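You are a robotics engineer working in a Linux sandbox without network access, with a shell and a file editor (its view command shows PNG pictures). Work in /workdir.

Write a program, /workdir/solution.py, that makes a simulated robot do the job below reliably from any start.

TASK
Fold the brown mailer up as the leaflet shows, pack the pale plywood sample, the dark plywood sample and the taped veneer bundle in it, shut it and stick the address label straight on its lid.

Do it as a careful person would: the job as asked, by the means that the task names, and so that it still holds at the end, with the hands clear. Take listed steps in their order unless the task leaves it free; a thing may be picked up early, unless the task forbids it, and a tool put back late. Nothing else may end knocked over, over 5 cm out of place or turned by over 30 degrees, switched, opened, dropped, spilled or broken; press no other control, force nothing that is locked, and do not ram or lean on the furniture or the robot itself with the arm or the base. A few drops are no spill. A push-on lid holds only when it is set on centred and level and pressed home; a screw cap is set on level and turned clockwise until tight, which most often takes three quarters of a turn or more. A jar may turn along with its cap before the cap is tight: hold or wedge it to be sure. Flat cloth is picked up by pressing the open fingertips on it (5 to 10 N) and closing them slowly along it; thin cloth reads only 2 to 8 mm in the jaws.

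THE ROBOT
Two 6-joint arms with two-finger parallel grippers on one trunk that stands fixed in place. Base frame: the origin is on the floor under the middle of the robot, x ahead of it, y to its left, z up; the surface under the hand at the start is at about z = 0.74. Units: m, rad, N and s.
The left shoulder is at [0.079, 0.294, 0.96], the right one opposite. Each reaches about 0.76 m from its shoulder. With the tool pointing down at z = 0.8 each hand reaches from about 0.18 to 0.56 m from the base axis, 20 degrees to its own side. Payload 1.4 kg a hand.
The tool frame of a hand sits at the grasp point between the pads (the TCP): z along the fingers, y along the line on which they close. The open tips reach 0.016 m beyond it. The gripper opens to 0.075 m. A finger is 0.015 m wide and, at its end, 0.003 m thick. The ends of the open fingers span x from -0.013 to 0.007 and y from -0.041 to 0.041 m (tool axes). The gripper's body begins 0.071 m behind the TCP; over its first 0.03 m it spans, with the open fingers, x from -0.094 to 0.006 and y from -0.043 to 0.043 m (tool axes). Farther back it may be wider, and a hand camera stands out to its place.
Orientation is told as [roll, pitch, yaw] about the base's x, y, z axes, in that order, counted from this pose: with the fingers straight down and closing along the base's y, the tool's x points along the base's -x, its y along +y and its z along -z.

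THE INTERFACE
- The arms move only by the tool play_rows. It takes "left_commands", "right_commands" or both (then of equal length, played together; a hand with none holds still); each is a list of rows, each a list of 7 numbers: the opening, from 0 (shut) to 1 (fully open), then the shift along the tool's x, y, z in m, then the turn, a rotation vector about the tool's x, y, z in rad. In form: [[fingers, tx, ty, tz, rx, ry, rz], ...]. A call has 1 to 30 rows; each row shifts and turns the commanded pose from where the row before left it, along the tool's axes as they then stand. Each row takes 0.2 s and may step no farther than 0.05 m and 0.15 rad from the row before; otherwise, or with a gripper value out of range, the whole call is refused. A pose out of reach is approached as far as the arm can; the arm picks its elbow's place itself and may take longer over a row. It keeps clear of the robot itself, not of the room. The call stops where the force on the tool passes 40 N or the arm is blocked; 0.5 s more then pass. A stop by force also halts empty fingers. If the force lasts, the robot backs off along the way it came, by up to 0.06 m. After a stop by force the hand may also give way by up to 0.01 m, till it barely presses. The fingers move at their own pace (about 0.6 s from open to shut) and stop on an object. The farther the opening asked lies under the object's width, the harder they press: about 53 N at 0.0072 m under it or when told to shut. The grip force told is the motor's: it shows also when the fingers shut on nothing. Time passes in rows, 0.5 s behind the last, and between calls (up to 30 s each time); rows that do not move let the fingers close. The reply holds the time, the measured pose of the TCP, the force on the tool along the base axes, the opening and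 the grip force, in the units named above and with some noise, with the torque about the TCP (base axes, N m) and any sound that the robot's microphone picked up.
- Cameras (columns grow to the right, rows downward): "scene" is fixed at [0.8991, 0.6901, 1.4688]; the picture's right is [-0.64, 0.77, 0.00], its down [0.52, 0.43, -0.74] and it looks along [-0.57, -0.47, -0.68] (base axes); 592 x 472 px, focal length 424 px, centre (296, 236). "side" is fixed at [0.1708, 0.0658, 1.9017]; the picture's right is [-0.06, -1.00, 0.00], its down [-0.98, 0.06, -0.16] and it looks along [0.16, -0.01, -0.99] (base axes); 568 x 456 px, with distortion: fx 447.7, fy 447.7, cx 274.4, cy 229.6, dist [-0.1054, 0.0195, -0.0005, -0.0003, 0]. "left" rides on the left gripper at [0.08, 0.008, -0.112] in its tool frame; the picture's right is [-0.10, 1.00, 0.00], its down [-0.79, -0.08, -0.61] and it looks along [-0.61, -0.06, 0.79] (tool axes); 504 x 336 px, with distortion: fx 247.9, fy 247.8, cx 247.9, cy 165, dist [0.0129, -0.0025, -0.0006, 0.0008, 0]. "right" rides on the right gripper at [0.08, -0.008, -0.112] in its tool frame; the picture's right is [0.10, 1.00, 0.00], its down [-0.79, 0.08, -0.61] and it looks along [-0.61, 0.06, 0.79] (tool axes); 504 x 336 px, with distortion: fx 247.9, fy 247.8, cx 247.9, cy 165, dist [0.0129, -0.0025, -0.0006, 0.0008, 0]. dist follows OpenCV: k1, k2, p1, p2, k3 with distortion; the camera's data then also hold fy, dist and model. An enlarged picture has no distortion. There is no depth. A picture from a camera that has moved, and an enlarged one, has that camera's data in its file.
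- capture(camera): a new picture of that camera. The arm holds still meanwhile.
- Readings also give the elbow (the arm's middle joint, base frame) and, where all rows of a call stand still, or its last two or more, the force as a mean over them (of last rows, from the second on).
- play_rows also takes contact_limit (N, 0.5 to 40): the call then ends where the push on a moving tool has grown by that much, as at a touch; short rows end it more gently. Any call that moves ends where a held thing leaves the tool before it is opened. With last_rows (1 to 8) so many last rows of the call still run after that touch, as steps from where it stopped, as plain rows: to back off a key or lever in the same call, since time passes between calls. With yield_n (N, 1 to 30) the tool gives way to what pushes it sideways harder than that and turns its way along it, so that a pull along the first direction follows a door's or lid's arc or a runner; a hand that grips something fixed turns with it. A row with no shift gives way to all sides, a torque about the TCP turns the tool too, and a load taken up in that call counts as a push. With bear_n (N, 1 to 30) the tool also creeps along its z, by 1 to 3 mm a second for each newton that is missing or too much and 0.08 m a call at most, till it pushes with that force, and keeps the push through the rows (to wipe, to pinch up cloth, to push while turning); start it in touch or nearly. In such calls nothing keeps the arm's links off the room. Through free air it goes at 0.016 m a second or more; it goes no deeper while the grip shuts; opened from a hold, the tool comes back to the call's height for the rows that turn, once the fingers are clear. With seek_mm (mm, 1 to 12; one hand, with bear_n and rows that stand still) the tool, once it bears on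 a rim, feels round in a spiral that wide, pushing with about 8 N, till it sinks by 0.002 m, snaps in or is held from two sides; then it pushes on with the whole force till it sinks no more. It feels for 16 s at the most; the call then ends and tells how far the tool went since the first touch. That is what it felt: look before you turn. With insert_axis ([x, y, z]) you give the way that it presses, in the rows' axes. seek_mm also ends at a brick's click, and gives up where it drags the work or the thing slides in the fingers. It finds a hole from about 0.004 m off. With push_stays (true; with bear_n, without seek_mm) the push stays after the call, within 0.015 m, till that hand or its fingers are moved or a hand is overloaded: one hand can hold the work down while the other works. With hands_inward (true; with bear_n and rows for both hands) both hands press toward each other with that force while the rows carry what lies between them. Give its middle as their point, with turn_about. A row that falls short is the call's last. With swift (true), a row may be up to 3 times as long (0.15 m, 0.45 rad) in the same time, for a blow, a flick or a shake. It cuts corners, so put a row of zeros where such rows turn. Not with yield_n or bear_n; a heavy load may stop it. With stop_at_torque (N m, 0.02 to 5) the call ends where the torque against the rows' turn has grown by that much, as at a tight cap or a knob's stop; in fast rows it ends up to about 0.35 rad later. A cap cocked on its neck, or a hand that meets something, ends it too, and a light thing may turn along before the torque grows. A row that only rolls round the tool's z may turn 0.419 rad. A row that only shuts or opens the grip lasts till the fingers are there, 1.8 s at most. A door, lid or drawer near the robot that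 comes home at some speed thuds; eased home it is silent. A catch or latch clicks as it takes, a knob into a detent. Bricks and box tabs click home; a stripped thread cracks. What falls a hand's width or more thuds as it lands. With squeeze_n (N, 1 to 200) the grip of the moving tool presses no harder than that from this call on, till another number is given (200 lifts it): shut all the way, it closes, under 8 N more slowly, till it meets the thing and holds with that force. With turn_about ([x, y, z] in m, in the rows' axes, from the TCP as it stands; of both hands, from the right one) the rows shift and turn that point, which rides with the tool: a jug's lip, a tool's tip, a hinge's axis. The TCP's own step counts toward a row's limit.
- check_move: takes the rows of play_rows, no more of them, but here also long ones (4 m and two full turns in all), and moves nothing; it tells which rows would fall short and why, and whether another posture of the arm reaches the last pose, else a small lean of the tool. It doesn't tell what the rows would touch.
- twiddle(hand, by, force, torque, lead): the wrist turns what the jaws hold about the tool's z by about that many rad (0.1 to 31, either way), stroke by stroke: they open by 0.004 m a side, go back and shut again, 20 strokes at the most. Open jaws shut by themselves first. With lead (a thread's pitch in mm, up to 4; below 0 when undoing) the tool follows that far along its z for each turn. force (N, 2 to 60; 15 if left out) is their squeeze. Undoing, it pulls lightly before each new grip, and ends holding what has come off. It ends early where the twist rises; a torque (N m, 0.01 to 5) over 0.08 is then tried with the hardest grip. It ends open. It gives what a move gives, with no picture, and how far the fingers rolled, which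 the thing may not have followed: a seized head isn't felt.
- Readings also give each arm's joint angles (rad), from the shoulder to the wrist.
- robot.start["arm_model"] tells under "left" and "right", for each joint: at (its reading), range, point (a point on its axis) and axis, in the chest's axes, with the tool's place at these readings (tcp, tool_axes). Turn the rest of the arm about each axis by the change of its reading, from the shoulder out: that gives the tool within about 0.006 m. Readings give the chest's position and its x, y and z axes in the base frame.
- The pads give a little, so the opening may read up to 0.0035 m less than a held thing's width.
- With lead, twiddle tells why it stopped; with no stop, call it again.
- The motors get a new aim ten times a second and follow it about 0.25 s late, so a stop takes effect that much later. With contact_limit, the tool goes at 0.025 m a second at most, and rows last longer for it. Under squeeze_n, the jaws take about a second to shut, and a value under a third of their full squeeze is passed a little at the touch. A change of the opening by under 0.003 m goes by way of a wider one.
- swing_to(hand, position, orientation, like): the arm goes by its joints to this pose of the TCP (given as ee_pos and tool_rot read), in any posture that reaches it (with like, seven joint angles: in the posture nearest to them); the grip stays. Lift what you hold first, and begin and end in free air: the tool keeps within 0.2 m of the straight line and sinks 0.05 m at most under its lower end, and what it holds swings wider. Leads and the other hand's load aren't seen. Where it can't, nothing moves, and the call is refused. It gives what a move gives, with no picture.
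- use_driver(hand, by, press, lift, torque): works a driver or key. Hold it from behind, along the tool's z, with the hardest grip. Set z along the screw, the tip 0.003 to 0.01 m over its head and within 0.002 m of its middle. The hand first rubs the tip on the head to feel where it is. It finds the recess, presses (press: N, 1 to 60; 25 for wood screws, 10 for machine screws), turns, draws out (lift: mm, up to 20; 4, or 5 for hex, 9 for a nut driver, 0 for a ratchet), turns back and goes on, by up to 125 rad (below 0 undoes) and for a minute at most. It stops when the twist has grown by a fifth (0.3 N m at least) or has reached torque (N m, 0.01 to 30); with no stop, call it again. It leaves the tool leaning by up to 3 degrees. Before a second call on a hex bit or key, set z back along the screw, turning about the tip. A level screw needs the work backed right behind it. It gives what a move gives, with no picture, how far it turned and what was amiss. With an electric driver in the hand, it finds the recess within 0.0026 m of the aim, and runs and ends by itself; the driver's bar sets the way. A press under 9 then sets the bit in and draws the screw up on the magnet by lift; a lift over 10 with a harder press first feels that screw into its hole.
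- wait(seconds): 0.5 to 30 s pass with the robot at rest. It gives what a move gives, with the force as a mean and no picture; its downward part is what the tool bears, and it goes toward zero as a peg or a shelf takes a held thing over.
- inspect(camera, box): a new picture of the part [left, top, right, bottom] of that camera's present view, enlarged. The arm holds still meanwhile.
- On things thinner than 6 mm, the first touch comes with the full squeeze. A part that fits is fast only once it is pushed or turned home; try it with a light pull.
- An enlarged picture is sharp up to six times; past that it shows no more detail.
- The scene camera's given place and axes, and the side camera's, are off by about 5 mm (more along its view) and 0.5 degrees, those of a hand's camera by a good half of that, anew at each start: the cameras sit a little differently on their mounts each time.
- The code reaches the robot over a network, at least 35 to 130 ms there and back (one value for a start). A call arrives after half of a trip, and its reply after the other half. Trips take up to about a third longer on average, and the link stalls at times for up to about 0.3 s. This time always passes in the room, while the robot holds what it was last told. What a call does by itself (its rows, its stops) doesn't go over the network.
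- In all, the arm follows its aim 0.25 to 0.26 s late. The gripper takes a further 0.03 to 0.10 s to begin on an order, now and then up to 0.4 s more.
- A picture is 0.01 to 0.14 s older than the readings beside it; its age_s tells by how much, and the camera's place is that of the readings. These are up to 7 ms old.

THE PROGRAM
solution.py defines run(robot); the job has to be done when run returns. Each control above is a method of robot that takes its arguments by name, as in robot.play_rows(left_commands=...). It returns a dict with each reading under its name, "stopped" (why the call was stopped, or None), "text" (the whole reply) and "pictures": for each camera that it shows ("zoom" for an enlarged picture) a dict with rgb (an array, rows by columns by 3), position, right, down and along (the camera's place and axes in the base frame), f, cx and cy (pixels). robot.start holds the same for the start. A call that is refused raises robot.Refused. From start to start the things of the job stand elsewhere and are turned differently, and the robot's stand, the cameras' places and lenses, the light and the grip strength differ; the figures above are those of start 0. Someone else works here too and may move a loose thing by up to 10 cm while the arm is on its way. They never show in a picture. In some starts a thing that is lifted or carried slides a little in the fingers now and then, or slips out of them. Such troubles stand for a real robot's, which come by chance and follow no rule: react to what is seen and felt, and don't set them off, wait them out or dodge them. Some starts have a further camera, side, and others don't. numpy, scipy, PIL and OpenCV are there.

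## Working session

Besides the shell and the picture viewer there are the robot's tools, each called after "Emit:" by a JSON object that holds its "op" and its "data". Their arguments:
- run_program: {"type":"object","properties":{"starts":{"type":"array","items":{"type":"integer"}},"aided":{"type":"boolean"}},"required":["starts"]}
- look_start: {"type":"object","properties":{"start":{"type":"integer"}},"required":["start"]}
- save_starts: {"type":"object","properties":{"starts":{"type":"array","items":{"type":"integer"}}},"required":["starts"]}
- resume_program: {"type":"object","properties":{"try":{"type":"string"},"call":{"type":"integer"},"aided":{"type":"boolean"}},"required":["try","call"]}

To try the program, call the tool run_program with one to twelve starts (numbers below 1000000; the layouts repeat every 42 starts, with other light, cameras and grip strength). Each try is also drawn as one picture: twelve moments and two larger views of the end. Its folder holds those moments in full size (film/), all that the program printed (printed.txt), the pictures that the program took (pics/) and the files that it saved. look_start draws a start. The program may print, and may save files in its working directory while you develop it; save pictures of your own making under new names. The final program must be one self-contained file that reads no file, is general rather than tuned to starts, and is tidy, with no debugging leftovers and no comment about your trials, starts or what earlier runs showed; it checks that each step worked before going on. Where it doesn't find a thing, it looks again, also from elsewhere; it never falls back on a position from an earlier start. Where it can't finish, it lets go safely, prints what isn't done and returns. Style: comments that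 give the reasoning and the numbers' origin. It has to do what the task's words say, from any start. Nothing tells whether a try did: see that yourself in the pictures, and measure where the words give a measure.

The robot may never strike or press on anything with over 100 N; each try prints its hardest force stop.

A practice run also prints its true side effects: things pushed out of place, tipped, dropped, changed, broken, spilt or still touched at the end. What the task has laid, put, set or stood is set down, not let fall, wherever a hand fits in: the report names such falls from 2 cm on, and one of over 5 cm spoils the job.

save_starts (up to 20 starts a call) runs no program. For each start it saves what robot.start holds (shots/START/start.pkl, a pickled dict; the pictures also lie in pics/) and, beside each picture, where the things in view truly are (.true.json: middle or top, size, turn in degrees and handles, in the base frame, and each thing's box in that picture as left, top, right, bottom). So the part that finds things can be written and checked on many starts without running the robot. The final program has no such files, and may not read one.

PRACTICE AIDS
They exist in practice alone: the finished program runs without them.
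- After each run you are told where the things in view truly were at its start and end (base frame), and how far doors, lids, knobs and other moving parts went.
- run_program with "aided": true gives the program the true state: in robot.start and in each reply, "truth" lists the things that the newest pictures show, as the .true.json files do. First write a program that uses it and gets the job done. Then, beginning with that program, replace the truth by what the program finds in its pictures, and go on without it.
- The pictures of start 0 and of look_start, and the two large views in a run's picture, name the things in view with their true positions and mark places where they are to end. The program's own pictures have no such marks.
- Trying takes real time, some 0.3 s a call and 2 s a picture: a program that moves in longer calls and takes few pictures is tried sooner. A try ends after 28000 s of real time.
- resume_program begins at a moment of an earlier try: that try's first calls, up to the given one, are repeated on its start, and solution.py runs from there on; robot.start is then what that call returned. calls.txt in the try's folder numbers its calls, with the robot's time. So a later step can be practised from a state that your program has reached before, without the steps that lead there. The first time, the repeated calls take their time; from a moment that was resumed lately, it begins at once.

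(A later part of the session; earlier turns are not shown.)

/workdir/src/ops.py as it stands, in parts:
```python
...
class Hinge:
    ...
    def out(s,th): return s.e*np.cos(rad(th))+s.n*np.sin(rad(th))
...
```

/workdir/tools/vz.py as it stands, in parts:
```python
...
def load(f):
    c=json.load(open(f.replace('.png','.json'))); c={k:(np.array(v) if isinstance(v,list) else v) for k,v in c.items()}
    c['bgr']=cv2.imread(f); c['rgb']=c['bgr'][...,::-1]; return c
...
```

```bash
cd /workdir/runs; awk '/^plan roll/,/^ANG/' 050_start75/log.txt | cut -c1-120 | grep -v "^hold\|^under\|^done\|^ANG"; awk '/^plan roll l/,/^ANG/' 050_start117/log.txt | cut -c1-120 | grep "^roll" | tail -12; cd ..; ls runs/050_start75/pics | grep -E "left.png|right.png" | tr '\n' ' '
```

```text
plan roll r 8.9 right [88.  0. 85.] [ 0.   0.5 -0.9] [ 0.  -0.9 -0.5] hold [-44.    0.    4.5] [ 0.5  0.  -0.9] 56
roll0 827.3 R[203 -2 55] d[-3 -2 -1] F[1 1 -3] riw=32 row=15 rwt=6
roll1 828.7 R[169 -2 90] d[-3 -2 1] F[1 1 -2] o36 riw=37 row=39 rwt=8
roll2 830.3 R[126 -2 108] d[-2 -2 1] F[1 0 -1] o64 row=63
roll3 832.0 R[85 -1 104] d[-2 -1 -3] F[2 0 1] o64 row=85
roll4 833.7 R[72 -1 94] d[2 -1 -6] F[1 -2 3] o62 rbe=103 rfe=99 riw=41 row=94 rwt=11
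roll5 835.0 R[64 0 80] d[5 0 -5] F[0 0 1] o62 rbe=106 rfe=102 riw=61 rwt=15
roll6 837.1 R[58 -1 59] d[1 -1 -4] F[1 -1 3] o52 rbe=94 rfe=93 riw=99 row=91 rwt=9
roll7 838.7 R[61 2 57] d[-3 2 17] F[5 -5 13] o45 riw=104
roll7 839.5 R[62 2 57] d[-2 2 17] F[4 -6 16] o45 bw=73
roll7 840.4 R[62 2 57] d[-3 2 18] F[4 -6 19] o45 
roll8 841.7 R[69 2 56] d[-10 2 30] F[7 -10 25] o43 rbe=96
roll8 842.4 R[69 3 56] d[-9 3 30] F[7 -9 25] o43 
roll8 843.2 R[69 2 55] d[-9 2 29] F[6 -9 26] o44 
roll9 844.0 R[75 3 55] d[-15 4 32] F[3 -10 23] o44 box[2 8 1]-2/0 
roll9 844.8 R[75 2 55] d[-16 2 31] F[2 -9 22] o44 rbe=94
roll9 846.0 R[75 2 55] d[-16 2 31] F[3 -9 22] o43 riw=106
shut 852.2 L[-46 1 6] d[-2 1 2] F[-1 -2 23] o56 R[77 3 54] d[-14 3 30] F[3 -10 21] o41 fw=69 rfe=91 riw=108
up 855.2 R[87 0 84] d[-1 0 -1] F[0 0 0] o24 rbe=89 riw=80 row=81 rwt=3
plan roll l 10.0 left [-88. -12.  85.] [ 0.   0.3 -0.9] [ 0.  -0.9 -0.3] hold [66.   0.   4.5] [ 0.   0.4 -0.9] 0
roll0 898.7 L[-204 -12 51] d[2 1 -4] F[-1 2 -2] box[0 0 1]1/0 liw=32 low=13 lwt=6
roll1 900.4 L[-169 -12 88] d[3 0 -1] F[-2 2 -2] o36 liw=38 low=37 lwt=10
roll2 902.0 L[-125 -13 107] d[3 -1 0] F[-2 0 1] o64 low=62
roll3 903.8 L[-86 -13 103] d[2 -1 -4] F[-1 -1 2] o64 lbe=88 low=85
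roll4 905.4 L[-70 -13 94] d[0 -1 -6] F[-1 -1 2] o62 lbe=103 lfe=102 liw=41 low=94
roll5 906.8 L[-63 -13 79] d[-4 -1 -6] F[0 0 3] o62 lbe=106 lfe=104 liw=62 lwt=15
roll6 908.4 L[-60 -12 57] d[-3 0 -6] F[-1 0 4] o53 lbe=93 lfe=93 liw=101 low=91 lwt=11
roll6 909.1 L[-58 -13 57] d[-1 -1 -6] F[-1 -2 3] o53 
roll6 909.9 L[-60 -12 57] d[-2 0 -6] F[0 -1 4] o53 
roll7 911.3 L[-63 -12 55] d[2 0 15] F[-3 -3 10] o42 lbe=90 lfe=90 liw=107
roll7 912.6 L[-63 -11 54] d[2 1 15] F[-2 -4 14] o44 
roll7 913.3 L[-63 -11 54] d[2 1 14] F[-2 -5 15] o44 
roll8 914.9 L[-69 -12 51] d[9 0 26] F[-4 -6 20] o42 
roll8 915.7 L[-70 -11 51] d[9 1 26] F[-4 -8 24] o42 
roll8 916.4 L[-70 -10 51] d[9 2 25] F[-4 -7 27] o42 box[0 0 1]0/0 
roll9 917.3 L[-75 -11 50] d[14 2 27] F[-1 -7 22] o42 
roll9 918.0 L[-76 -11 51] d[15 1 27] F[0 -6 22] o42 liw=109
roll9 918.8 L[-76 -11 51] d[15 1 27] F[0 -7 23] o42 
shut 925.0 L[-77 -11 51] d[14 1 27] F[-1 -6 22] o38 R[66 0 7] d[0 0 3] F[1 -1 21] fw=72 liw=112
   !! stopped in row 4 (right hand): the force on the tool passed its limit at 40 N (the readings are from after the sto
up 928.1 L[-89 -10 72] d[0 0 0] F[-2 -3 2] o23 box[4 3 1]0/0 lbe=93 lfe=93 liw=95 lwt=5
   q [ 29.  38. 108.  15. 100.  21.]
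up 930.4 L[-90 -11 81] d[-3 2 -3] F[-2 -2 0] o24 liw=84 low=78
roll0 872.2 L[-205 -15 53] d[1 -3 -2] F[-2 2 -4] liw=46 low=2 lwt=13
roll1 873.6 L[-172 -13 86] d[0 -2 -3] F[-1 0 -1] o36 liw=54 lwt=16
roll2 875.2 L[-130 -13 103] d[-2 -1 -4] F[-3 0 -1] o64 liw=86
roll3 877.0 L[-85 -11 106] d[2 0 0] F[-2 -2 1] o64 liw=118 lwt=10
roll4 878.2 L[-69 -12 98] d[1 1 -2] F[-2 -1 2] o62 liw=112 low=-0
roll5 879.5 L[-64 -11 79] d[-4 1 -6] F[0 1 -1] o61 liw=110
roll6 881.2 L[-71 -23 48] d[-14 -12 -16] F[-1 -1 1] o53 liw=61 lwt=5
roll6 882.0 L[-66 -18 52] d[-9 -6 -12] F[0 0 0] o53 
roll6 882.8 L[-61 -15 55] d[-4 -3 -8] F[-2 -1 0] o53 
roll7 884.2 L[-62 -10 41] d[2 2 1] F[-2 -1 1] o42 
roll8 885.3 L[-73 -6 32] d[6 6 6] F[-1 0 1] o28 
roll9 886.7 L[-85 -10 27] d[4 3 4] F[3 2 0] o18 
000_left.png 000_right.png 398_left.png 402_left.png 406_left.png 410_left.png 412_left.png 446_right.png 451_right.png 455_right.png 459_right.png 461_right.png 
```

```bash
cd /workdir; cat > tools/ser.py <<'E'
import pickle,sys
f=open(f'/workdir/runs/{sys.argv[1]}/rec.pkl','rb'); keys=sys.argv[2].split(','); t0,t1=float(sys.argv[3]),float(sys.argv[4]); eps=float(sys.argv[5]) if len(sys.argv)>5 else .4; old=None; out=[]
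while 1:
    try: tag,st,l=pickle.load(f)
    except Exception: break
    v=[st['ang'].get(k,0) for k in keys]
    if t0<=l['t']<=t1 and(old is None or max(abs(a-b) for a,b in zip(v,old))>eps): out.append(f"{l['t']:.0f}{tag[:5]}:"+','.join(f'{a:.1f}' for a in v)); old=v
print(' '.join(out))
E
python3 tools/ser.py 050_start117 bw 250 520; echo;  python3 tools/ser.py 050_start75 bw 300 560; echo; python3 tools/ser.py 050_start75 fw 490 830; echo; python3 tools/ser.py 049_start75 fw,rfe 420 440; echo;  python3 tools/ser.py 049_start75 fw 440 560
```

```text
254out:82.7 278shut:82.1 287off:80.3 305off:76.7 324tilt:71.2 481carry:71.8 483:72.3

303out:77.8 325tilt:77.2 328off:74.2 350off:72.7 401more:71.6 516:71.1

496out:76.1 511:75.6 515carry:74.3 646rfe-4:76.9 647rfe15:77.8 649rfe61:78.6 650rfe86:72.7 651rfe11:71.2 748:76.4 750:75.9 759lfe86:73.4 760lfe11:72.1 761lfe14:68.9 779out:67.2 799:65.8 801carry:66.2

421:95.8,-42.3 428rfe-4:95.8,-25.5 429rfe-2:95.8,2.0 431rfe2r:95.8,19.8 432rfe18:93.1,42.4 433rfe38:92.3,69.7 434rfe64:92.1,100.9 435rfe97:91.0,136.0 437rfe13:87.4,166.7 439out:87.3,85.0

441:87.3 461:85.9 463hold:81.7 477:80.7 501:81.8 506lfe-3:85.4 507lfe-1:91.5 508lfe9r:92.2 511lfe64:91.7 512lfe92:87.1 514lfe12:77.6 516out:78.2
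```

```bash
cd /workdir/runs; awk '/^plan fw/,/^LAW/' 050_start243/log.txt | cut -c1-125 | tail -19;  awk '/^plan bw/,/^ANG/' 050_start75/log.txt | cut -c1-125;  awk '/^plan lbe/,/^ANG/' 050_start117/log.txt | cut -c1-125 | head -9
```

```text
fw54r53x-1 91.0 L[-46 -91 43] d[-2 -4 0] F[0 -4 -4] fw=59
fw60r50x-1 91.7 L[-46 -86 45] d[-1 -5 0] F[0 -5 -3] fw=65
fw66r50x0 92.5 L[-46 -79 48] d[-1 -3 2] F[0 -5 -1] fw=74
fw74r49x0 93.2 L[-46 -71 50] d[-1 -2 2] F[0 -5 -1] fw=83
fw83r49x0 94.0 L[-46 -62 50] d[-1 -1 2] F[1 -4 2] fw=94
fw93r49x0 95.0 L[-46 -54 50] d[-1 -1 2] F[2 -6 2] fw=103
fw103r49x0 95.9 L[-45 -47 48] d[0 -2 1] F[1 -6 3] fw=111
fw111r49x0 96.7 L[-46 -40 45] d[-1 -3 0] F[1 -5 4] fw=119
fw119r49x1 97.4 L[-46 -35 41] d[-1 -4 -1] F[1 -4 3] fw=127
fw126r48x1 98.2 L[-45 -29 38] d[0 -4 0] F[0 -5 4] fw=135
fw134r49x1 98.9 L[-46 -27 37] d[-1 -5 2] F[1 -7 7] fw=138 lfe=-6 rfe=-6
fw137r50x2 99.7 L[-46 -26 35] d[-1 -4 0] F[1 -8 6] lfe=-9 rfe=-9
down 100.6 L[-46 -35 30] d[0 -9 -5] F[0 -1 8] 
alone 106.3 L[-47 -44 22] d[-1 -18 -13] F[0 0 7] R[370 46 301] d[0 2 1] F[0 2 1] o56 lfe=-4 rfe=-4
more 107.2 L[-50 -64 4] d[-2 -20 -18] F[-1 -1 9] box[0 1 2]0/0 fw=86 lfe=-1 rfe=-1
more 107.9 L[-50 -68 2] d[0 -4 -2] F[0 3 7] fw=80
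top 210.1 L[-50 -68 2] d[0 -4 -2] F[0 3 7] R[370 46 301] d[0 2 1] F[0 1 1] o56 
out 213.3 L[-47 -84 56] d[-2 1 6] F[-1 1 -2] box[-1 37 2]-6/0 
LAW 140 100 79.5
plan bw 12.8 right 80 hold [ 66.  -44.    4.5] [ 0.   0.6 -0.8] 0
hold 152.3 L[67 -38 5] d[1 6 1] F[0 -3 19] box[0 2 1]0/0 bw=28
in 153.5 R[165 145 29] d[0 -1 -2] F[0 -3 1] 
in 154.6 R[125 139 16] d[0 -3 -2] F[1 -3 0] 
in 155.8 R[101 125 22] d[2 -1 -6] F[-1 3 -3] rlw=2
in 157.2 R[83 99 46] d[3 3 1] F[2 4 -1] box[-1 2 2]1/0 bw=59
bw56r58x0 158.2 R[81 88 44] d[1 0 -4] F[1 3 -1] box[-1 2 1]1/0 bw=69
bw65r51x0 159.2 R[79 78 53] d[-1 -3 1] F[0 4 -2] box[-1 2 2]1/0 bw=84
bw79r54x-1 160.2 R[81 60 53] d[1 -7 -3] F[0 4 0] box[-1 2 1]1/0 bw=102
bw98r52x-2 161.3 R[81 41 52] d[1 -8 -3] F[0 6 0] bw=122
bw117r54x-2 162.5 R[81 29 45] d[1 -2 -2] F[0 5 2] bw=135
bw132r54x-2 163.5 R[81 26 42] d[1 5 2] F[0 3 6] bw=139 rbe=-9
bw137r53x-1 164.2 R[81 27 42] d[1 5 3] F[0 6 6] 
bw136r54x-1 165.0 R[81 26 42] d[1 5 3] F[2 4 7] rbe=-11
bw136r54x0 165.8 R[81 26 41] d[1 5 2] F[1 5 7] l=-2
bw137r53x1 166.5 R[81 26 41] d[1 4 2] F[1 6 7] bw=141 rbe=-14
bw137r53x1 167.3 R[81 25 41] d[1 3 2] F[0 5 9] 
down 168.1 R[80 44 27] d[1 20 -14] F[-1 1 8] 
alone 176.3 L[-298 -190 297] d[2 -1 -2] F[0 0 -2] R[87 31 5] d[8 7 -36] F[1 1 4] box[-2 -26 1]-7/0 bw=79 l=0 rbe=0
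more 177.3 R[90 31 11] d[3 0 6] F[5 -8 25] box[-2 -28 1]-7/0 
more 178.0 R[91 33 10] d[1 2 0] F[-2 -1 20] 
top 300.4 L[-298 -190 297] d[2 -1 -2] F[0 0 0] R[91 33 10] d[1 2 0] F[-2 -1 20] 
out 303.4 R[81 86 51] d[1 -1 -2] F[1 -2 1] box[-7 -38 2]-12/0 
ANG {'bw': 78}
plan lbe 9.4 left -150 hold [66.  22.   4.5] [-0.2  0.  -1. ] 56
hold 664.0 R[64 29 9] d[-2 7 5] F[1 0 19] o56 box[-29 -30 44]-13/44 bw=44 rbe=172 rfe=88 row=4
in 665.5 L[-150 95 25] d[0 -1 0] F[-1 0 1] 
in 666.5 L[-149 79 27] d[0 -1 -2] F[-1 3 -1] 
lbe-2r50x0 667.7 L[-148 58 34] d[1 -3 -1] F[-1 5 -1] 
lbe24r50x0 669.1 L[-136 38 40] d[3 -3 -2] F[-1 4 -2] 
lbe50r49x-1 670.3 L[-118 25 45] d[2 -2 -1] F[0 3 -2] 
lbe75r51x-1 671.5 L[-95 21 42] d[2 0 1] F[-1 2 0] fw=92
lbe100r51x-1 672.7 L[-74 31 37] d[1 5 3] F[-2 1 0] box[-30 -30 44]-13/43 lfe=5
```

```bash
cd /workdir; ls; ls src tools; wc -l src/*.py tools/*.py
```

```text
pics
runs
shots
solution.py
src
start0
tools
view
src:
dev.py
geo.py
kin.py
lib.py
lib_v1.py
lib_v3.py
ops.py
ops_v1.py
ops_v2.py
ops_v3.py
plan.py
vis.py
x0.py
x1.py
x2.py
x3.py
x4.py
x5.py
x6.py
x7.py
x8.py
xc.py

tools:
cal.py
cal2.py
cal3.py
cals.pkl
design.py
dry.py
fing.py
keep.py
last.sh
lay.py
layouts.pkl
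mk.py
mock.py
o.py
off.py
parts.py
pl.py
plan.py
pnp.pkl
poses.npy
rec.py
ser.py
summ.py
t1.py
vz.py
   115 src/dev.py
    28 src/geo.py
    26 src/kin.py
   210 src/lib.py
   126 src/lib_v1.py
   170 src/lib_v3.py
   237 src/ops.py
    30 src/ops_v1.py
   100 src/ops_v2.py
   108 src/ops_v3.py
   137 src/plan.py
   130 src/vis.py
    47 src/x0.py
    41 src/x1.py
    19 src/x2.py
    21 src/x3.py
    22 src/x4.py
    21 src/x5.py
    18 src/x6.py
    47 src/x7.py
    50 src/x8.py
    15 src/xc.py
    37 tools/cal.py
    44 tools/cal2.py
    33 tools/cal3.py
    42 tools/design.py
    26 tools/dry.py
    49 tools/fing.py
     6 tools/keep.py
    13 tools/lay.py
    15 tools/mk.py
    44 tools/mock.py
    44 tools/o.py
     6 tools/off.py
    16 tools/parts.py
    60 tools/pl.py
    93 tools/plan.py
     6 tools/rec.py
     8 tools/ser.py
    10 tools/summ.py
    17 tools/t1.py
    29 tools/vz.py
  2316 total
```

```bash
cd /workdir; cat src/lib.py src/geo.py
```

```text
import numpy as np, cv2, time, copy, pickle, os, re
from scipy.spatial.transform import Rotation as Rot
np.set_printoptions(precision=1,suppress=True,linewidth=200)
A=np.array; rad=np.radians; deg=np.degrees; norm=np.linalg.norm
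START=int((os.path.basename(os.getcwd())+'start0').split('start')[1]); VAR=START//42
LOG=open('log.txt','w'); REC=open('rec.pkl','wb')
def log(*a): print(*a,file=LOG,flush=True)
def unit(v): v=A(v,float); return v/norm(v)
def expm(v): return cv2.Rodrigues(A(v,float))[0]
def logm(R): return Rot.from_matrix(R).as_rotvec()
def rot(ax,d): return expm(unit(ax)*rad(d))
def frame(z,x):
    z=unit(z); x=unit(A(x,float)-z*(z@A(x,float))); return np.stack([x,np.cross(z,x),z],1)
def dirv(tilt,az): return A([np.sin(rad(tilt))*np.cos(rad(az)),np.sin(rad(tilt))*np.sin(rad(az)),-np.cos(rad(tilt))])
def aim(tilt,az,roll=0):
    """tool pointing toward az, tilt from straight down; roll 0 has the camera underneath/behind, +90 on the left of the pointing way"""
    return frame(dirv(tilt,az),dirv(tilt-90,az))@rot(Z,roll)
X,Y,Z=np.eye(3)
TIP=A([2.,0,15]); KJ=A([80,80,80,10,10,10.]); DEAD=rad([.24,.68,.42,.3,.4,.4]); TABLE=740.; GIVE=A([.001,.001,.0008,.006,.006,.006])
LIM=A([[-2.583,3.019],[-1.536,2.059],[.035,3.054],[-1.536,1.536],[.035,3.107],[-2.059,2.059]])
LEFT,RIGHT=-1,1; NAME={LEFT:'left',RIGHT:'right'}
L1,L2,L3,KINK,WRIST=264.,252.3,73.5,.2405,A([44.,0,167.])
class Short(Exception): pass
class Stopped(Short): pass
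def fk(h,q):
    """place and axes of the tool, and a point on each joint's axis and that axis, for joint angles q[...,6]"""
    q1,q2,q3,q4,q5,q6=np.moveaxis(q[...,None],-2,0); sin,cos=np.sin,np.cos
    er=X*cos(h*q1)+Y*sin(h*q1); et=Y*cos(h*q1)-X*sin(h*q1); d=lambda a:er*sin(a)+Z*cos(a); ph=q2+q3+q4
    p0=A([60,-300*h,960.])+0*er; p1=p0+20*er; p2=p1+L1*d(q2); p3=p2+L2*d(q2+q3-KINK); w=p3+L3*d(ph)
    x=d(ph+np.pi/2); y=et*sin(q5)-h*d(ph)*cos(q5); z=h*et*cos(q5)+d(ph)*sin(q5)
    R=np.stack([x*cos(q6)+h*y*sin(q6),y*cos(q6)-h*x*sin(q6),z],-1)
    return w+R@WRIST,R,np.stack([p0,p1,p2,p3,w,w],-2),np.stack([h*Z+0*er,et,et,et,h*x,h*z],-2)
def ik(h,p,R):
    """joint angles for poses p[...,3], R[...,3,3] and the least distance to a joint's end (below 0: out of reach)"""
    w=p-R@WRIST-[60,-300*h,960]; az=np.arctan2(w[...,1],w[...,0]); er=np.stack([np.cos(az),np.sin(az),0*az],-1); et=np.cross(Z,er)
    dot=lambda a,b:(a*b).sum(-1); x,z=R[...,0],R[...,2]
    be=np.arcsin(np.clip(dot(z,et),-1,1)); ph=np.arctan2(dot(z,er),z[...,2])%(2*np.pi)
    n=-er*np.cos(ph)[...,None]+Z*np.sin(ph)[...,None]; ro=np.arctan2(dot(x,np.cross(n,z)),-dot(x,n))
    r=dot(w,er)-20-L3*np.sin(ph); u=w[...,2]-L3*np.cos(ph); c=(r*r+u*u-L1*L1-L2*L2)/(2*L1*L2); e=np.arccos(np.clip(c,-1,1))
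    q2=np.arctan2(r,u)-np.arctan2(L2*np.sin(e),L1+L2*np.cos(e)); q=np.stack([h*az,q2,e+KINK,ph-q2-e-KINK,np.pi/2-h*be,h*ro],-1)
    return q,np.minimum(np.minimum(q-LIM[:,0],LIM[:,1]-q).min(-1),2*(.97-c))
class G:
    """goal of a hand: tool point pt at p with axes R (box frame), opening g in mm, pressing with F"""
    def __init__(s,p,R,g=0,F=(0,0,0),pt=TIP): s.p=A(p,float); s.R=R; s.g=g; s.F=A(F,float); s.pt=A(pt,float)
    def but(s,**k):
        d=dict(p=s.p,R=s.R,g=s.g,F=s.F,pt=s.pt); d.update(k); return G(**d)
    def by(s,*d,**k): return s.but(p=s.p+A(d),**k)
    def side(s,h):
        if h==RIGHT: return s
        m=A([-1,1,1]); t=A([1,-1,1]); return G(s.p*m,m[:,None]*s.R*t,s.g,s.F*m,s.pt*t)
def mount(h): return frame([-.609,h*.0597,.791],[h*.0975,.9952,0]),A([80,-8.*h,-111.6])
def weight(O,W,hand):
    """torque of the arm's own weight about each joint, N m"""
    c=A([O[0],(O[1]+O[2])/2,(O[2]+O[3])/2,O[4],O[4],hand]); m=A([0,1.2,1,.5,0,.9])*.00981
    M=np.cumsum(m[::-1])[::-1]; lever=np.cumsum((c*m[:,None])[::-1],0)[::-1]-O*M[:,None]
    return lever[:,0]*W[:,1]-lever[:,1]*W[:,0]
# spread of the hidden errors: joint zeros, joint give per N m, joint play, link lengths, base tilt, base shift, camera turn, camera shift
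SPREAD=np.r_[rad([2,1.5,1.5,2.5,1.5,4]),0,.001,.001,.005,.005,0,rad([.06]*6),[2]*5,rad([.5,.5]),12,12,4,rad([.25]*3),3,3,3]
USUAL=np.r_[[0]*6,0,.0009,.0005,.005,.005,0,rad([-.13,-.04,-.01,0,-.07,-.04]),[0]*16]
def true_pose(h,q,play,cal):
    p,R,O,W=fk(h,q); p,R,O,W=fk(h,q+cal[:6]+cal[6:12]*weight(O,W,p+R@[-44,0,-90.])+cal[12:18]*play/DEAD)
    d=O[1:5]-O[:4]; p=p+cal[18:22]@(d/norm(d,axis=1)[:,None])+cal[22]*W[1]; Q=expm([cal[23],cal[24],0])
    return O[0]+Q@(p-O[0])+cal[25:28],Q@R
def true_camera(h,q,play,cal):
    p,R=true_pose(h,q,play,cal); Rm,pm=mount(h); return R@expm(cal[28:31])@Rm,p+R@(pm+cal[31:34])
class Arm:
    def __init__(s,h,start): s.h=h; s.cal=USUAL.copy(); s.doubt=np.eye(len(USUAL)); s.read(start); s.g=s.opening; s.rest(); s.astray=False
    def pose(s,q): return true_pose(s.h,q,s.play,s.cal)
    def solve(s,p,R,q):
        """joint readings that truly put the tool at p, R; q is a posture near by"""
        for _ in range(2):
            pt,Rt=s.pose(q); pn,Rn,_,_=fk(s.h,q); q,m=ik(s.h,p+pn-pt,R@Rt.T@Rn)
        return q,m
    def read(s,l):
        n=NAME[s.h]; s.qm=np.delete(A(l[n+'_joint angles']),2); s.opening=l[n+'_opening']*1000; s.force=A(l[n+'_force']); s.grip=l[n+'_grasp_force']
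    def rest(s): s.q=s.qm.copy(); s.qc=s.qm.copy(); s.F=np.zeros(3); s.play=np.zeros(6); s.bend=np.zeros(6); s.trim=np.zeros(6); s.pt=TIP
    def state(s): return {k:getattr(s,k) for k in('q','qc','F','play','bend','trim','pt','g','cal')}
class Rig:
    def __init__(s,robot):
        s.r=robot; s.last=robot.start; s.arm={h:Arm(h,robot.start) for h in NAME}; s.th={}; s.ang={}
        s.cams=dict(robot.start['pictures'])
        if CMD:
            for h in NAME: s.arm[h].__dict__.update(CMD[h])
            s.th,s.ang=CMD['th'],CMD['ang']; s.set(*CMD['box'])
        s.truth()
    def truth(s):
        for t in s.last.get('truth',[]):
            s.th[t['name']]=t
            if 'now' in t: s.ang[''.join(w[0] for w in t['name'].split()[2:])]=t['now']
    def box(s):
        m=s.th['brown mailer']; s.set(m['centre'][0]*1000,m['centre'][1]*1000,m['yaw']); s.blocks={}; s.things={}
        for n,t in s.th.items():
            c=A(t['centre'])*1000 if 'centre' in t else 0
            if n=='address label':
                s.things['label']=(*c[:2],t['yaw']); s.feeder=getattr(s,'feeder',None) or Block([*(c+38*rot(Z,t['yaw'])@Y)[:2],777],t['yaw'],[60,59,38]); s.blocks['feeder']=s.feeder
            elif 'sample' in n or 'bundle' in n: k=n.split()[0]; s.things[k]=(*c[:2],t['yaw']); s.blocks[k]=Block(c,t['yaw'],A(t['size'])*500)
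    def set(s,x,y,yaw): s.c=A([x,y,TABLE]); s.yaw=yaw; s.M=rot(Z,yaw)
    def into(s,g,pose):
        """a goal given in the frame of a thing at this pose, in the mailer's frame"""
        M=s.M.T@rot(Z,pose[2]); return g.but(p=s.M.T@([*pose[:2],TABLE]-s.c)+M@g.p,R=M@g.R,F=M@g.F)
    def world(s,x,y,yaw): return (*(s.c+s.M@[x,y,0])[:2],s.yaw+yaw)
    def at(s,h,pt=TIP):
        p,R=s.arm[h].pose(s.arm[h].qm-s.arm[h].bend); return s.M.T@(p+R@pt-s.c)
    def axes(s,h): return s.M.T@s.arm[h].pose(s.arm[h].qm-s.arm[h].bend)[1]
    def goal(s,h,pt=TIP):
        a=s.arm[h]; p,R=a.pose(a.q); return G(s.M.T@(p+R@pt-s.c),s.M.T@R,a.g,s.M.T@a.F,pt)
    def need(s,h):
        """the further force that would bring the tool point to its goal"""
        a=s.arm[h]; p,R,O,W=fk(h,a.q); J=np.cross(W,p+R@a.pt-O); C=J.T@(J/KJ[:,None])/1000+1.5*np.eye(3)
        return s.M.T@np.linalg.solve(C,s.M@(s.goal(h,a.pt).p-s.at(h,a.pt)))
    def go(s,T,v=40,tag='',hold=0,w=0.12,rows=1,tries=1,**k):
        T={h:(g if isinstance(g,list) else [g]) for h,g in T.items()}
        seq={h:[] for h in T}; cur={h:s.arm[h].state() for h in T}
        for i in range(max(map(len,T.values()))):
            n=rows; leg={}
            for h,gs in T.items():
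                g=gs[min(i,len(gs)-1)]; c=cur[h]; p,R=s.arm[h].pose(c['q']); p=p+R@g.pt
                dp=s.c+s.M@g.p-p; dr=logm(R.T@s.M@g.R); dF=s.M@g.F-c['F']; leg[h]=(g,p,R,dp,dr,dF,c['F'],c['g'],c['pt'])
                n=max(n,int(np.ceil(max(norm(dp)/v,norm(dr)/w,norm(dF)/5)-1e-3)))
            for h,(g,p,R,dp,dr,dF,F0,g0,pt0) in leg.items():
                for j in range(1,n+1):
                    u=j/n; c=cur[h]; Q=R@expm(dr*u); P=p+dp*u; q,m=s.arm[h].solve(P-Q@g.pt,Q,c['q'])
                    if m<-.03: raise Short(f'{tag} {h} ik {deg(m):.0f} leg {i} {deg(q).round()}')
                    pn,Rn,O,W=fk(h,q); F=F0+dF*u; play=np.clip(c['play']+2*(q-c['q']),-DEAD,DEAD)
                    J=np.cross(W,pn+Rn@(pt0+(g.pt-pt0)*u)-O); tau=J@F/1000; tau*=min(1,92/(norm(tau*(1/KJ+GIVE)@J)+1e-6))
                    qc=np.clip(q+play+c['trim']+tau*(1/KJ+GIVE),LIM[:,0]+.01,LIM[:,1]-.01)
                    cur[h]=dict(q=q,bend=tau*GIVE,trim=c['trim'],qc=qc,F=F,play=play,pt=g.pt,g=g0+(g.g-g0)*u); seq[h].append(cur[h])
        for h in seq: seq[h]+=[seq[h][-1]]*hold
        others={h:s.goal(h,a.pt) for h,a in s.arm.items() if h not in T and a.F.any()}
        try: s.play(seq,tag,**k)
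        except Stopped:
            if not tries: raise
            if others: s.go(others,tries=0)
            left={h:g[int(np.argmin([norm(e.p-s.at(h,e.pt)) for e in g])):] for h,g in T.items()}; s.go(left,v=v*.7,tag=tag,hold=hold,w=w,tries=tries-1,**k)
    def exact(s,h,g,within=1.2,**k):
        """goes to a goal in free air and takes out what the joints' friction leaves"""
        s.go({h:g},**k); a=s.arm[h]
        for _ in range(4):
            if max(norm(s.at(h,pt)-s.goal(h,pt).p) for pt in(TIP+Y*a.g/2,TIP-Y*a.g/2))<within: break
            e=np.clip(a.q-a.qm,-.02,.02); s.play({h:[dict(a.state(),trim=a.trim+e,qc=a.qc+e)]},'')
    def grip(s,h,g,hold=1,**k):
        a=s.arm[h]; s.go({h:s.goal(h,a.pt).but(g=g)},hold=hold,**k)
    def joints(s,Q,g=None,tag=''):
        seq={}
        for h,way in Q.items():
            a=s.arm[h]; q0,play=a.q,a.play; seq[h]=[]
            for q in np.atleast_2d(way):
                play=np.clip(play+2*(q-q0),-DEAD,DEAD); n=int(np.ceil(np.abs(q-q0).max()/.1))
                seq[h]+=[dict(q=v,qc=v+play,F=np.zeros(3),play=play,bend=np.zeros(6),trim=np.zeros(6),pt=TIP,g=a.g if g is None else g) for v in np.linspace(q0,q,n+1)[1:]]; q0=q
        n=max(map(len,seq.values()))
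        if n: s.play({h:v+v[-1:]*(n-len(v)) for h,v in seq.items() if v},tag)
    def anchor(s,h):
        """rows are relative; after one that fell short, a swing to the present pose makes the commanded pose known again"""
        a=s.arm[h]; p,R,_,_=fk(h,a.qc); before=a.qm-a.qc
        s.last={**s.last,**s.r.swing_to(hand=NAME[h],position=list(p/1000),orientation=list(Rot.from_matrix(R@np.diag([-1,1,-1])).as_euler('xyz')),like=list(np.insert(a.qc,2,0)))}
        a.read(s.last); a.astray=False; log('anchor',deg(before),deg(a.qm-a.qc))
    def balls(s,h): a=s.arm[h]; return balls(h,a.q+a.cal[:6],a.g)+a.cal[25:28].astype(np.float32)
    def play(s,seq,tag,**k):
        T=seq; h=list(T)[0]
        steps=[]; first=prev={h:s.arm[h].state() for h in T}
        for i in range(len(seq[h])):
            ends={h:(fk(h,prev[h]['qc']),fk(h,seq[h][i]['qc'])) for h in T}
            n=int(np.ceil(max(max(norm(b[0]-a[0])/48,norm(logm(a[1].T@b[1]))/.145,1e-3) for a,b in ends.values())))
            for j in range(1,n+1): steps.append({h:dict(seq[h][i],qc=prev[h]['qc']+(seq[h][i]['qc']-prev[h]['qc'])*j/n) for h in T})
            prev={h:seq[h][i] for h in T}
        for i in range(0,len(steps),30):
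            kw={NAME[h]+'_commands':[] for h in T}
            for st in steps[i:i+30]:
                for h,c in st.items():
                    a=s.arm[h]; p,R,_,_=fk(h,a.qc); p1,R1,_,_=fk(h,c['qc']); a.__dict__.update(c)
                    kw[NAME[h]+'_commands'].append([float(np.clip(c['g']/75,0,1)),*(R.T@(p1-p)/1000),*logm(R.T@R1)])
            s.last=s.r.play_rows(**kw,**k); s.truth()
            for a in s.arm.values(): a.read(s.last)
            extra=[l for l in s.last['text'].split('\n') if len(l)>100 or not l.startswith(('t:','left_','right_','chest','left joints','right joints','stops so far'))]
            if extra: log('   !!',' | '.join(extra)[:400])
            reset=any('commanded pose is now' in l for l in extra)
            if reset:
                for h in s.arm: s.arm[h].rest()
            pickle.dump((tag,{**{h:a.state() for h,a in s.arm.items()},'th':s.th,'ang':s.ang,'box':(*s.c[:2],s.yaw)},{a:b for a,b in s.last.items() if a!='pictures'}),REC); REC.flush()
            if reset: s.show(tag,T); log('   q',deg(s.arm[h].qm).round()); raise Stopped('stopped')
            short=re.findall(r'(left|right) hand out of reach.*?row (\d+).*?short by ([\d.]+) m',s.last['text'])
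            if short:
                k=i+min(int(row) for _,row,_ in short)-1
                for h in T:
                    a=s.arm[h]; a.__dict__.update(steps[k]); before=steps[k-1][h] if k else first[h]; lack=max([float(m)*1000 for n,_,m in short if n==NAME[h]],default=0)
                    a.qc=a.qc+(before['qc']-a.qc)*min(1,lack/(norm(fk(h,a.qc)[0]-fk(h,before['qc'])[0])+1e-6)); a.astray=a.astray or lack>0
                s.show(tag,T)
                if not all(norm(s.arm[h].F)>3 for h in T): raise Short('short')
                return
        if tag: s.show(tag,T)
    def follow(s,h,goals,cap=5,tags=None,**k):
        dF=np.zeros(3)
        for i,g in enumerate(goals):
            s.go({h:g.but(F=g.F+dF)},tag=f'{tags}{i}' if tags else '',**k); dF=dF+.7*s.need(h); dF*=min(1,cap/norm(dF))
    def show(s,tag='',T=(LEFT,RIGHT)):
        o=f"{tag} {s.last['t']}"; f=lambda v:' '.join(f'{x:.0f}' for x in v)
        for h in T:
            a=s.arm[h]; t=s.at(h,a.pt)
            o+=f" {NAME[h][0].upper()}[{f(t)}] d[{f(t-s.goal(h,a.pt).p)}] F[{f(s.M.T@a.force)}]"+(f" o{a.opening:.0f}" if a.opening>.5 else '')
        if 'brown mailer' in s.th:
            m=s.th['brown mailer']; t=f" box[{f(s.M.T@(A(m['centre'])*1000-s.c))}]{m['yaw']-s.yaw:.0f}/{m['tilt']}".replace('-0','0')
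            if t!=getattr(s,'bt',''): o+=t
            s.bt=t
        old=getattr(s,'shown',{}); log(o.replace('-0','0'),' '.join(f'{k}={v:.0f}' for k,v in sorted(s.ang.items()) if abs(v-old.get(k,0))>1.9))
        s.shown={k:(v if abs(v-old.get(k,0))>1.9 else old.get(k,0)) for k,v in s.ang.items()}
    def zoom(s,cam,p=(0,0,30),w=400):
        if cam not in s.cams: s.cams.update(s.r.capture(camera=cam)['pictures'])
        c=s.cams[cam]; d=(s.c+s.M@A(p,float))/1000-c['position']; z=d@c['along']; u=A([c['cx'],c['cy']])+c['f']*A([d@c['right'],d@c['down']])/z
        h=w/1000*c['f']/z/2; H,Wd=c['rgb'].shape[:2]
        s.last={**s.last,**s.r.inspect(camera=cam,box=[max(0,int(u[0]-h)),max(0,int(u[1]-h*.8)),min(Wd,int(u[0]+h)),min(H,int(u[1]+h*.8))])}; s.truth()
# ---- blank model (mm, box frame; origin on the table under the middle of the base) ----
def _mirror(half): return half+[(-x,y) for x,y in half[::-1]]
def _arc(cx,cy,r,a,b,n=4): return [(cx+r*np.cos(t),cy+r*np.sin(t)) for t in rad(np.linspace(a,b,n))]
PANELS={
 'base':(None,None,None,_mirror([(103.3,-61.5),(103.3,61.5)])),
 'fw':('base',(0,-61.5),(0,-1),_mirror([(0,-114.6),(7.8,-117.8),(11,-125.6),(101.2,-125.6),(101.2,-61.5)])[:-1]),
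 'bw':('base',(0,61.5),(0,1),_mirror([(101.2,61.5),(101.2,124.3)])),
 'l':('bw',(0,124.3),(0,1),_mirror([(93.4,124.3),(93.4,244.2)])),
 'tf':('l',(0,244.2),(0,1),_mirror([(88.2,244.2)]+_arc(65.2,280.2,23,0,90))),
}
for _n,_s in (('r',1),('l',-1)):
    _m=lambda P,t=1:[(_s*x,t*y) for x,y in P]
    _ear=[(100,66),(154.6,66),(158.6,70),(158.6,107.6),(133.4,121.2),(100,123.6)]
    PANELS[_n+'fe']=('fw',(_s*100,0),(_s,0),_m(_ear,-1))
    PANELS[_n+'be']=('bw',(_s*100,0),(_s,0),_m(_ear))
    PANELS[_n+'ow']=('base',(_s*103.3,0),(_s,0),_m([(103.3,-63.2),(166.3,-63.2),(166.3,63.2),(103.3,63.2)]))
    PANELS[_n+'wt']=(_n+'ow',(_s*166.3,0),(_s,0),_m([(166.3,-59),(173.1,-59),(173.1,59),(166.3,59)]))
    PANELS[_n+'iw']=(_n+'wt',(_s*173.1,0),(_s,0),_m([(173.1,-58.8),(235.8,-56.2),(235.8,56.2),(173.1,58.8)]))
    PANELS[_n+'lw']=('l',(_s*92,0),(_s,0),_m([(92,238.8),(147,220),(147,178.8),(132.6,155.6),(120.6,140.8),(110.6,133.6),(100.6,129.6),(92,128.4)]))
def fold(ang):
    """rotation and shift that take each flat panel's points to where they are at these crease angles"""
    T={}
    for n,(par,at,out,_) in PANELS.items():
        if par is None: T[n]=(np.eye(3),np.zeros(3)); continue
        h=A([at[0],at[1],1.5]); R=rot([out[1],-out[0],0],ang.get(n,0)); Rp,tp=T[par]
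        T[n]=(Rp@R,Rp@(h-R@h)+tp)
    return T
def on(ang,n,x,y,z=1.5): R,t=fold(ang)[n]; return R@A([x,y,z])+t
```

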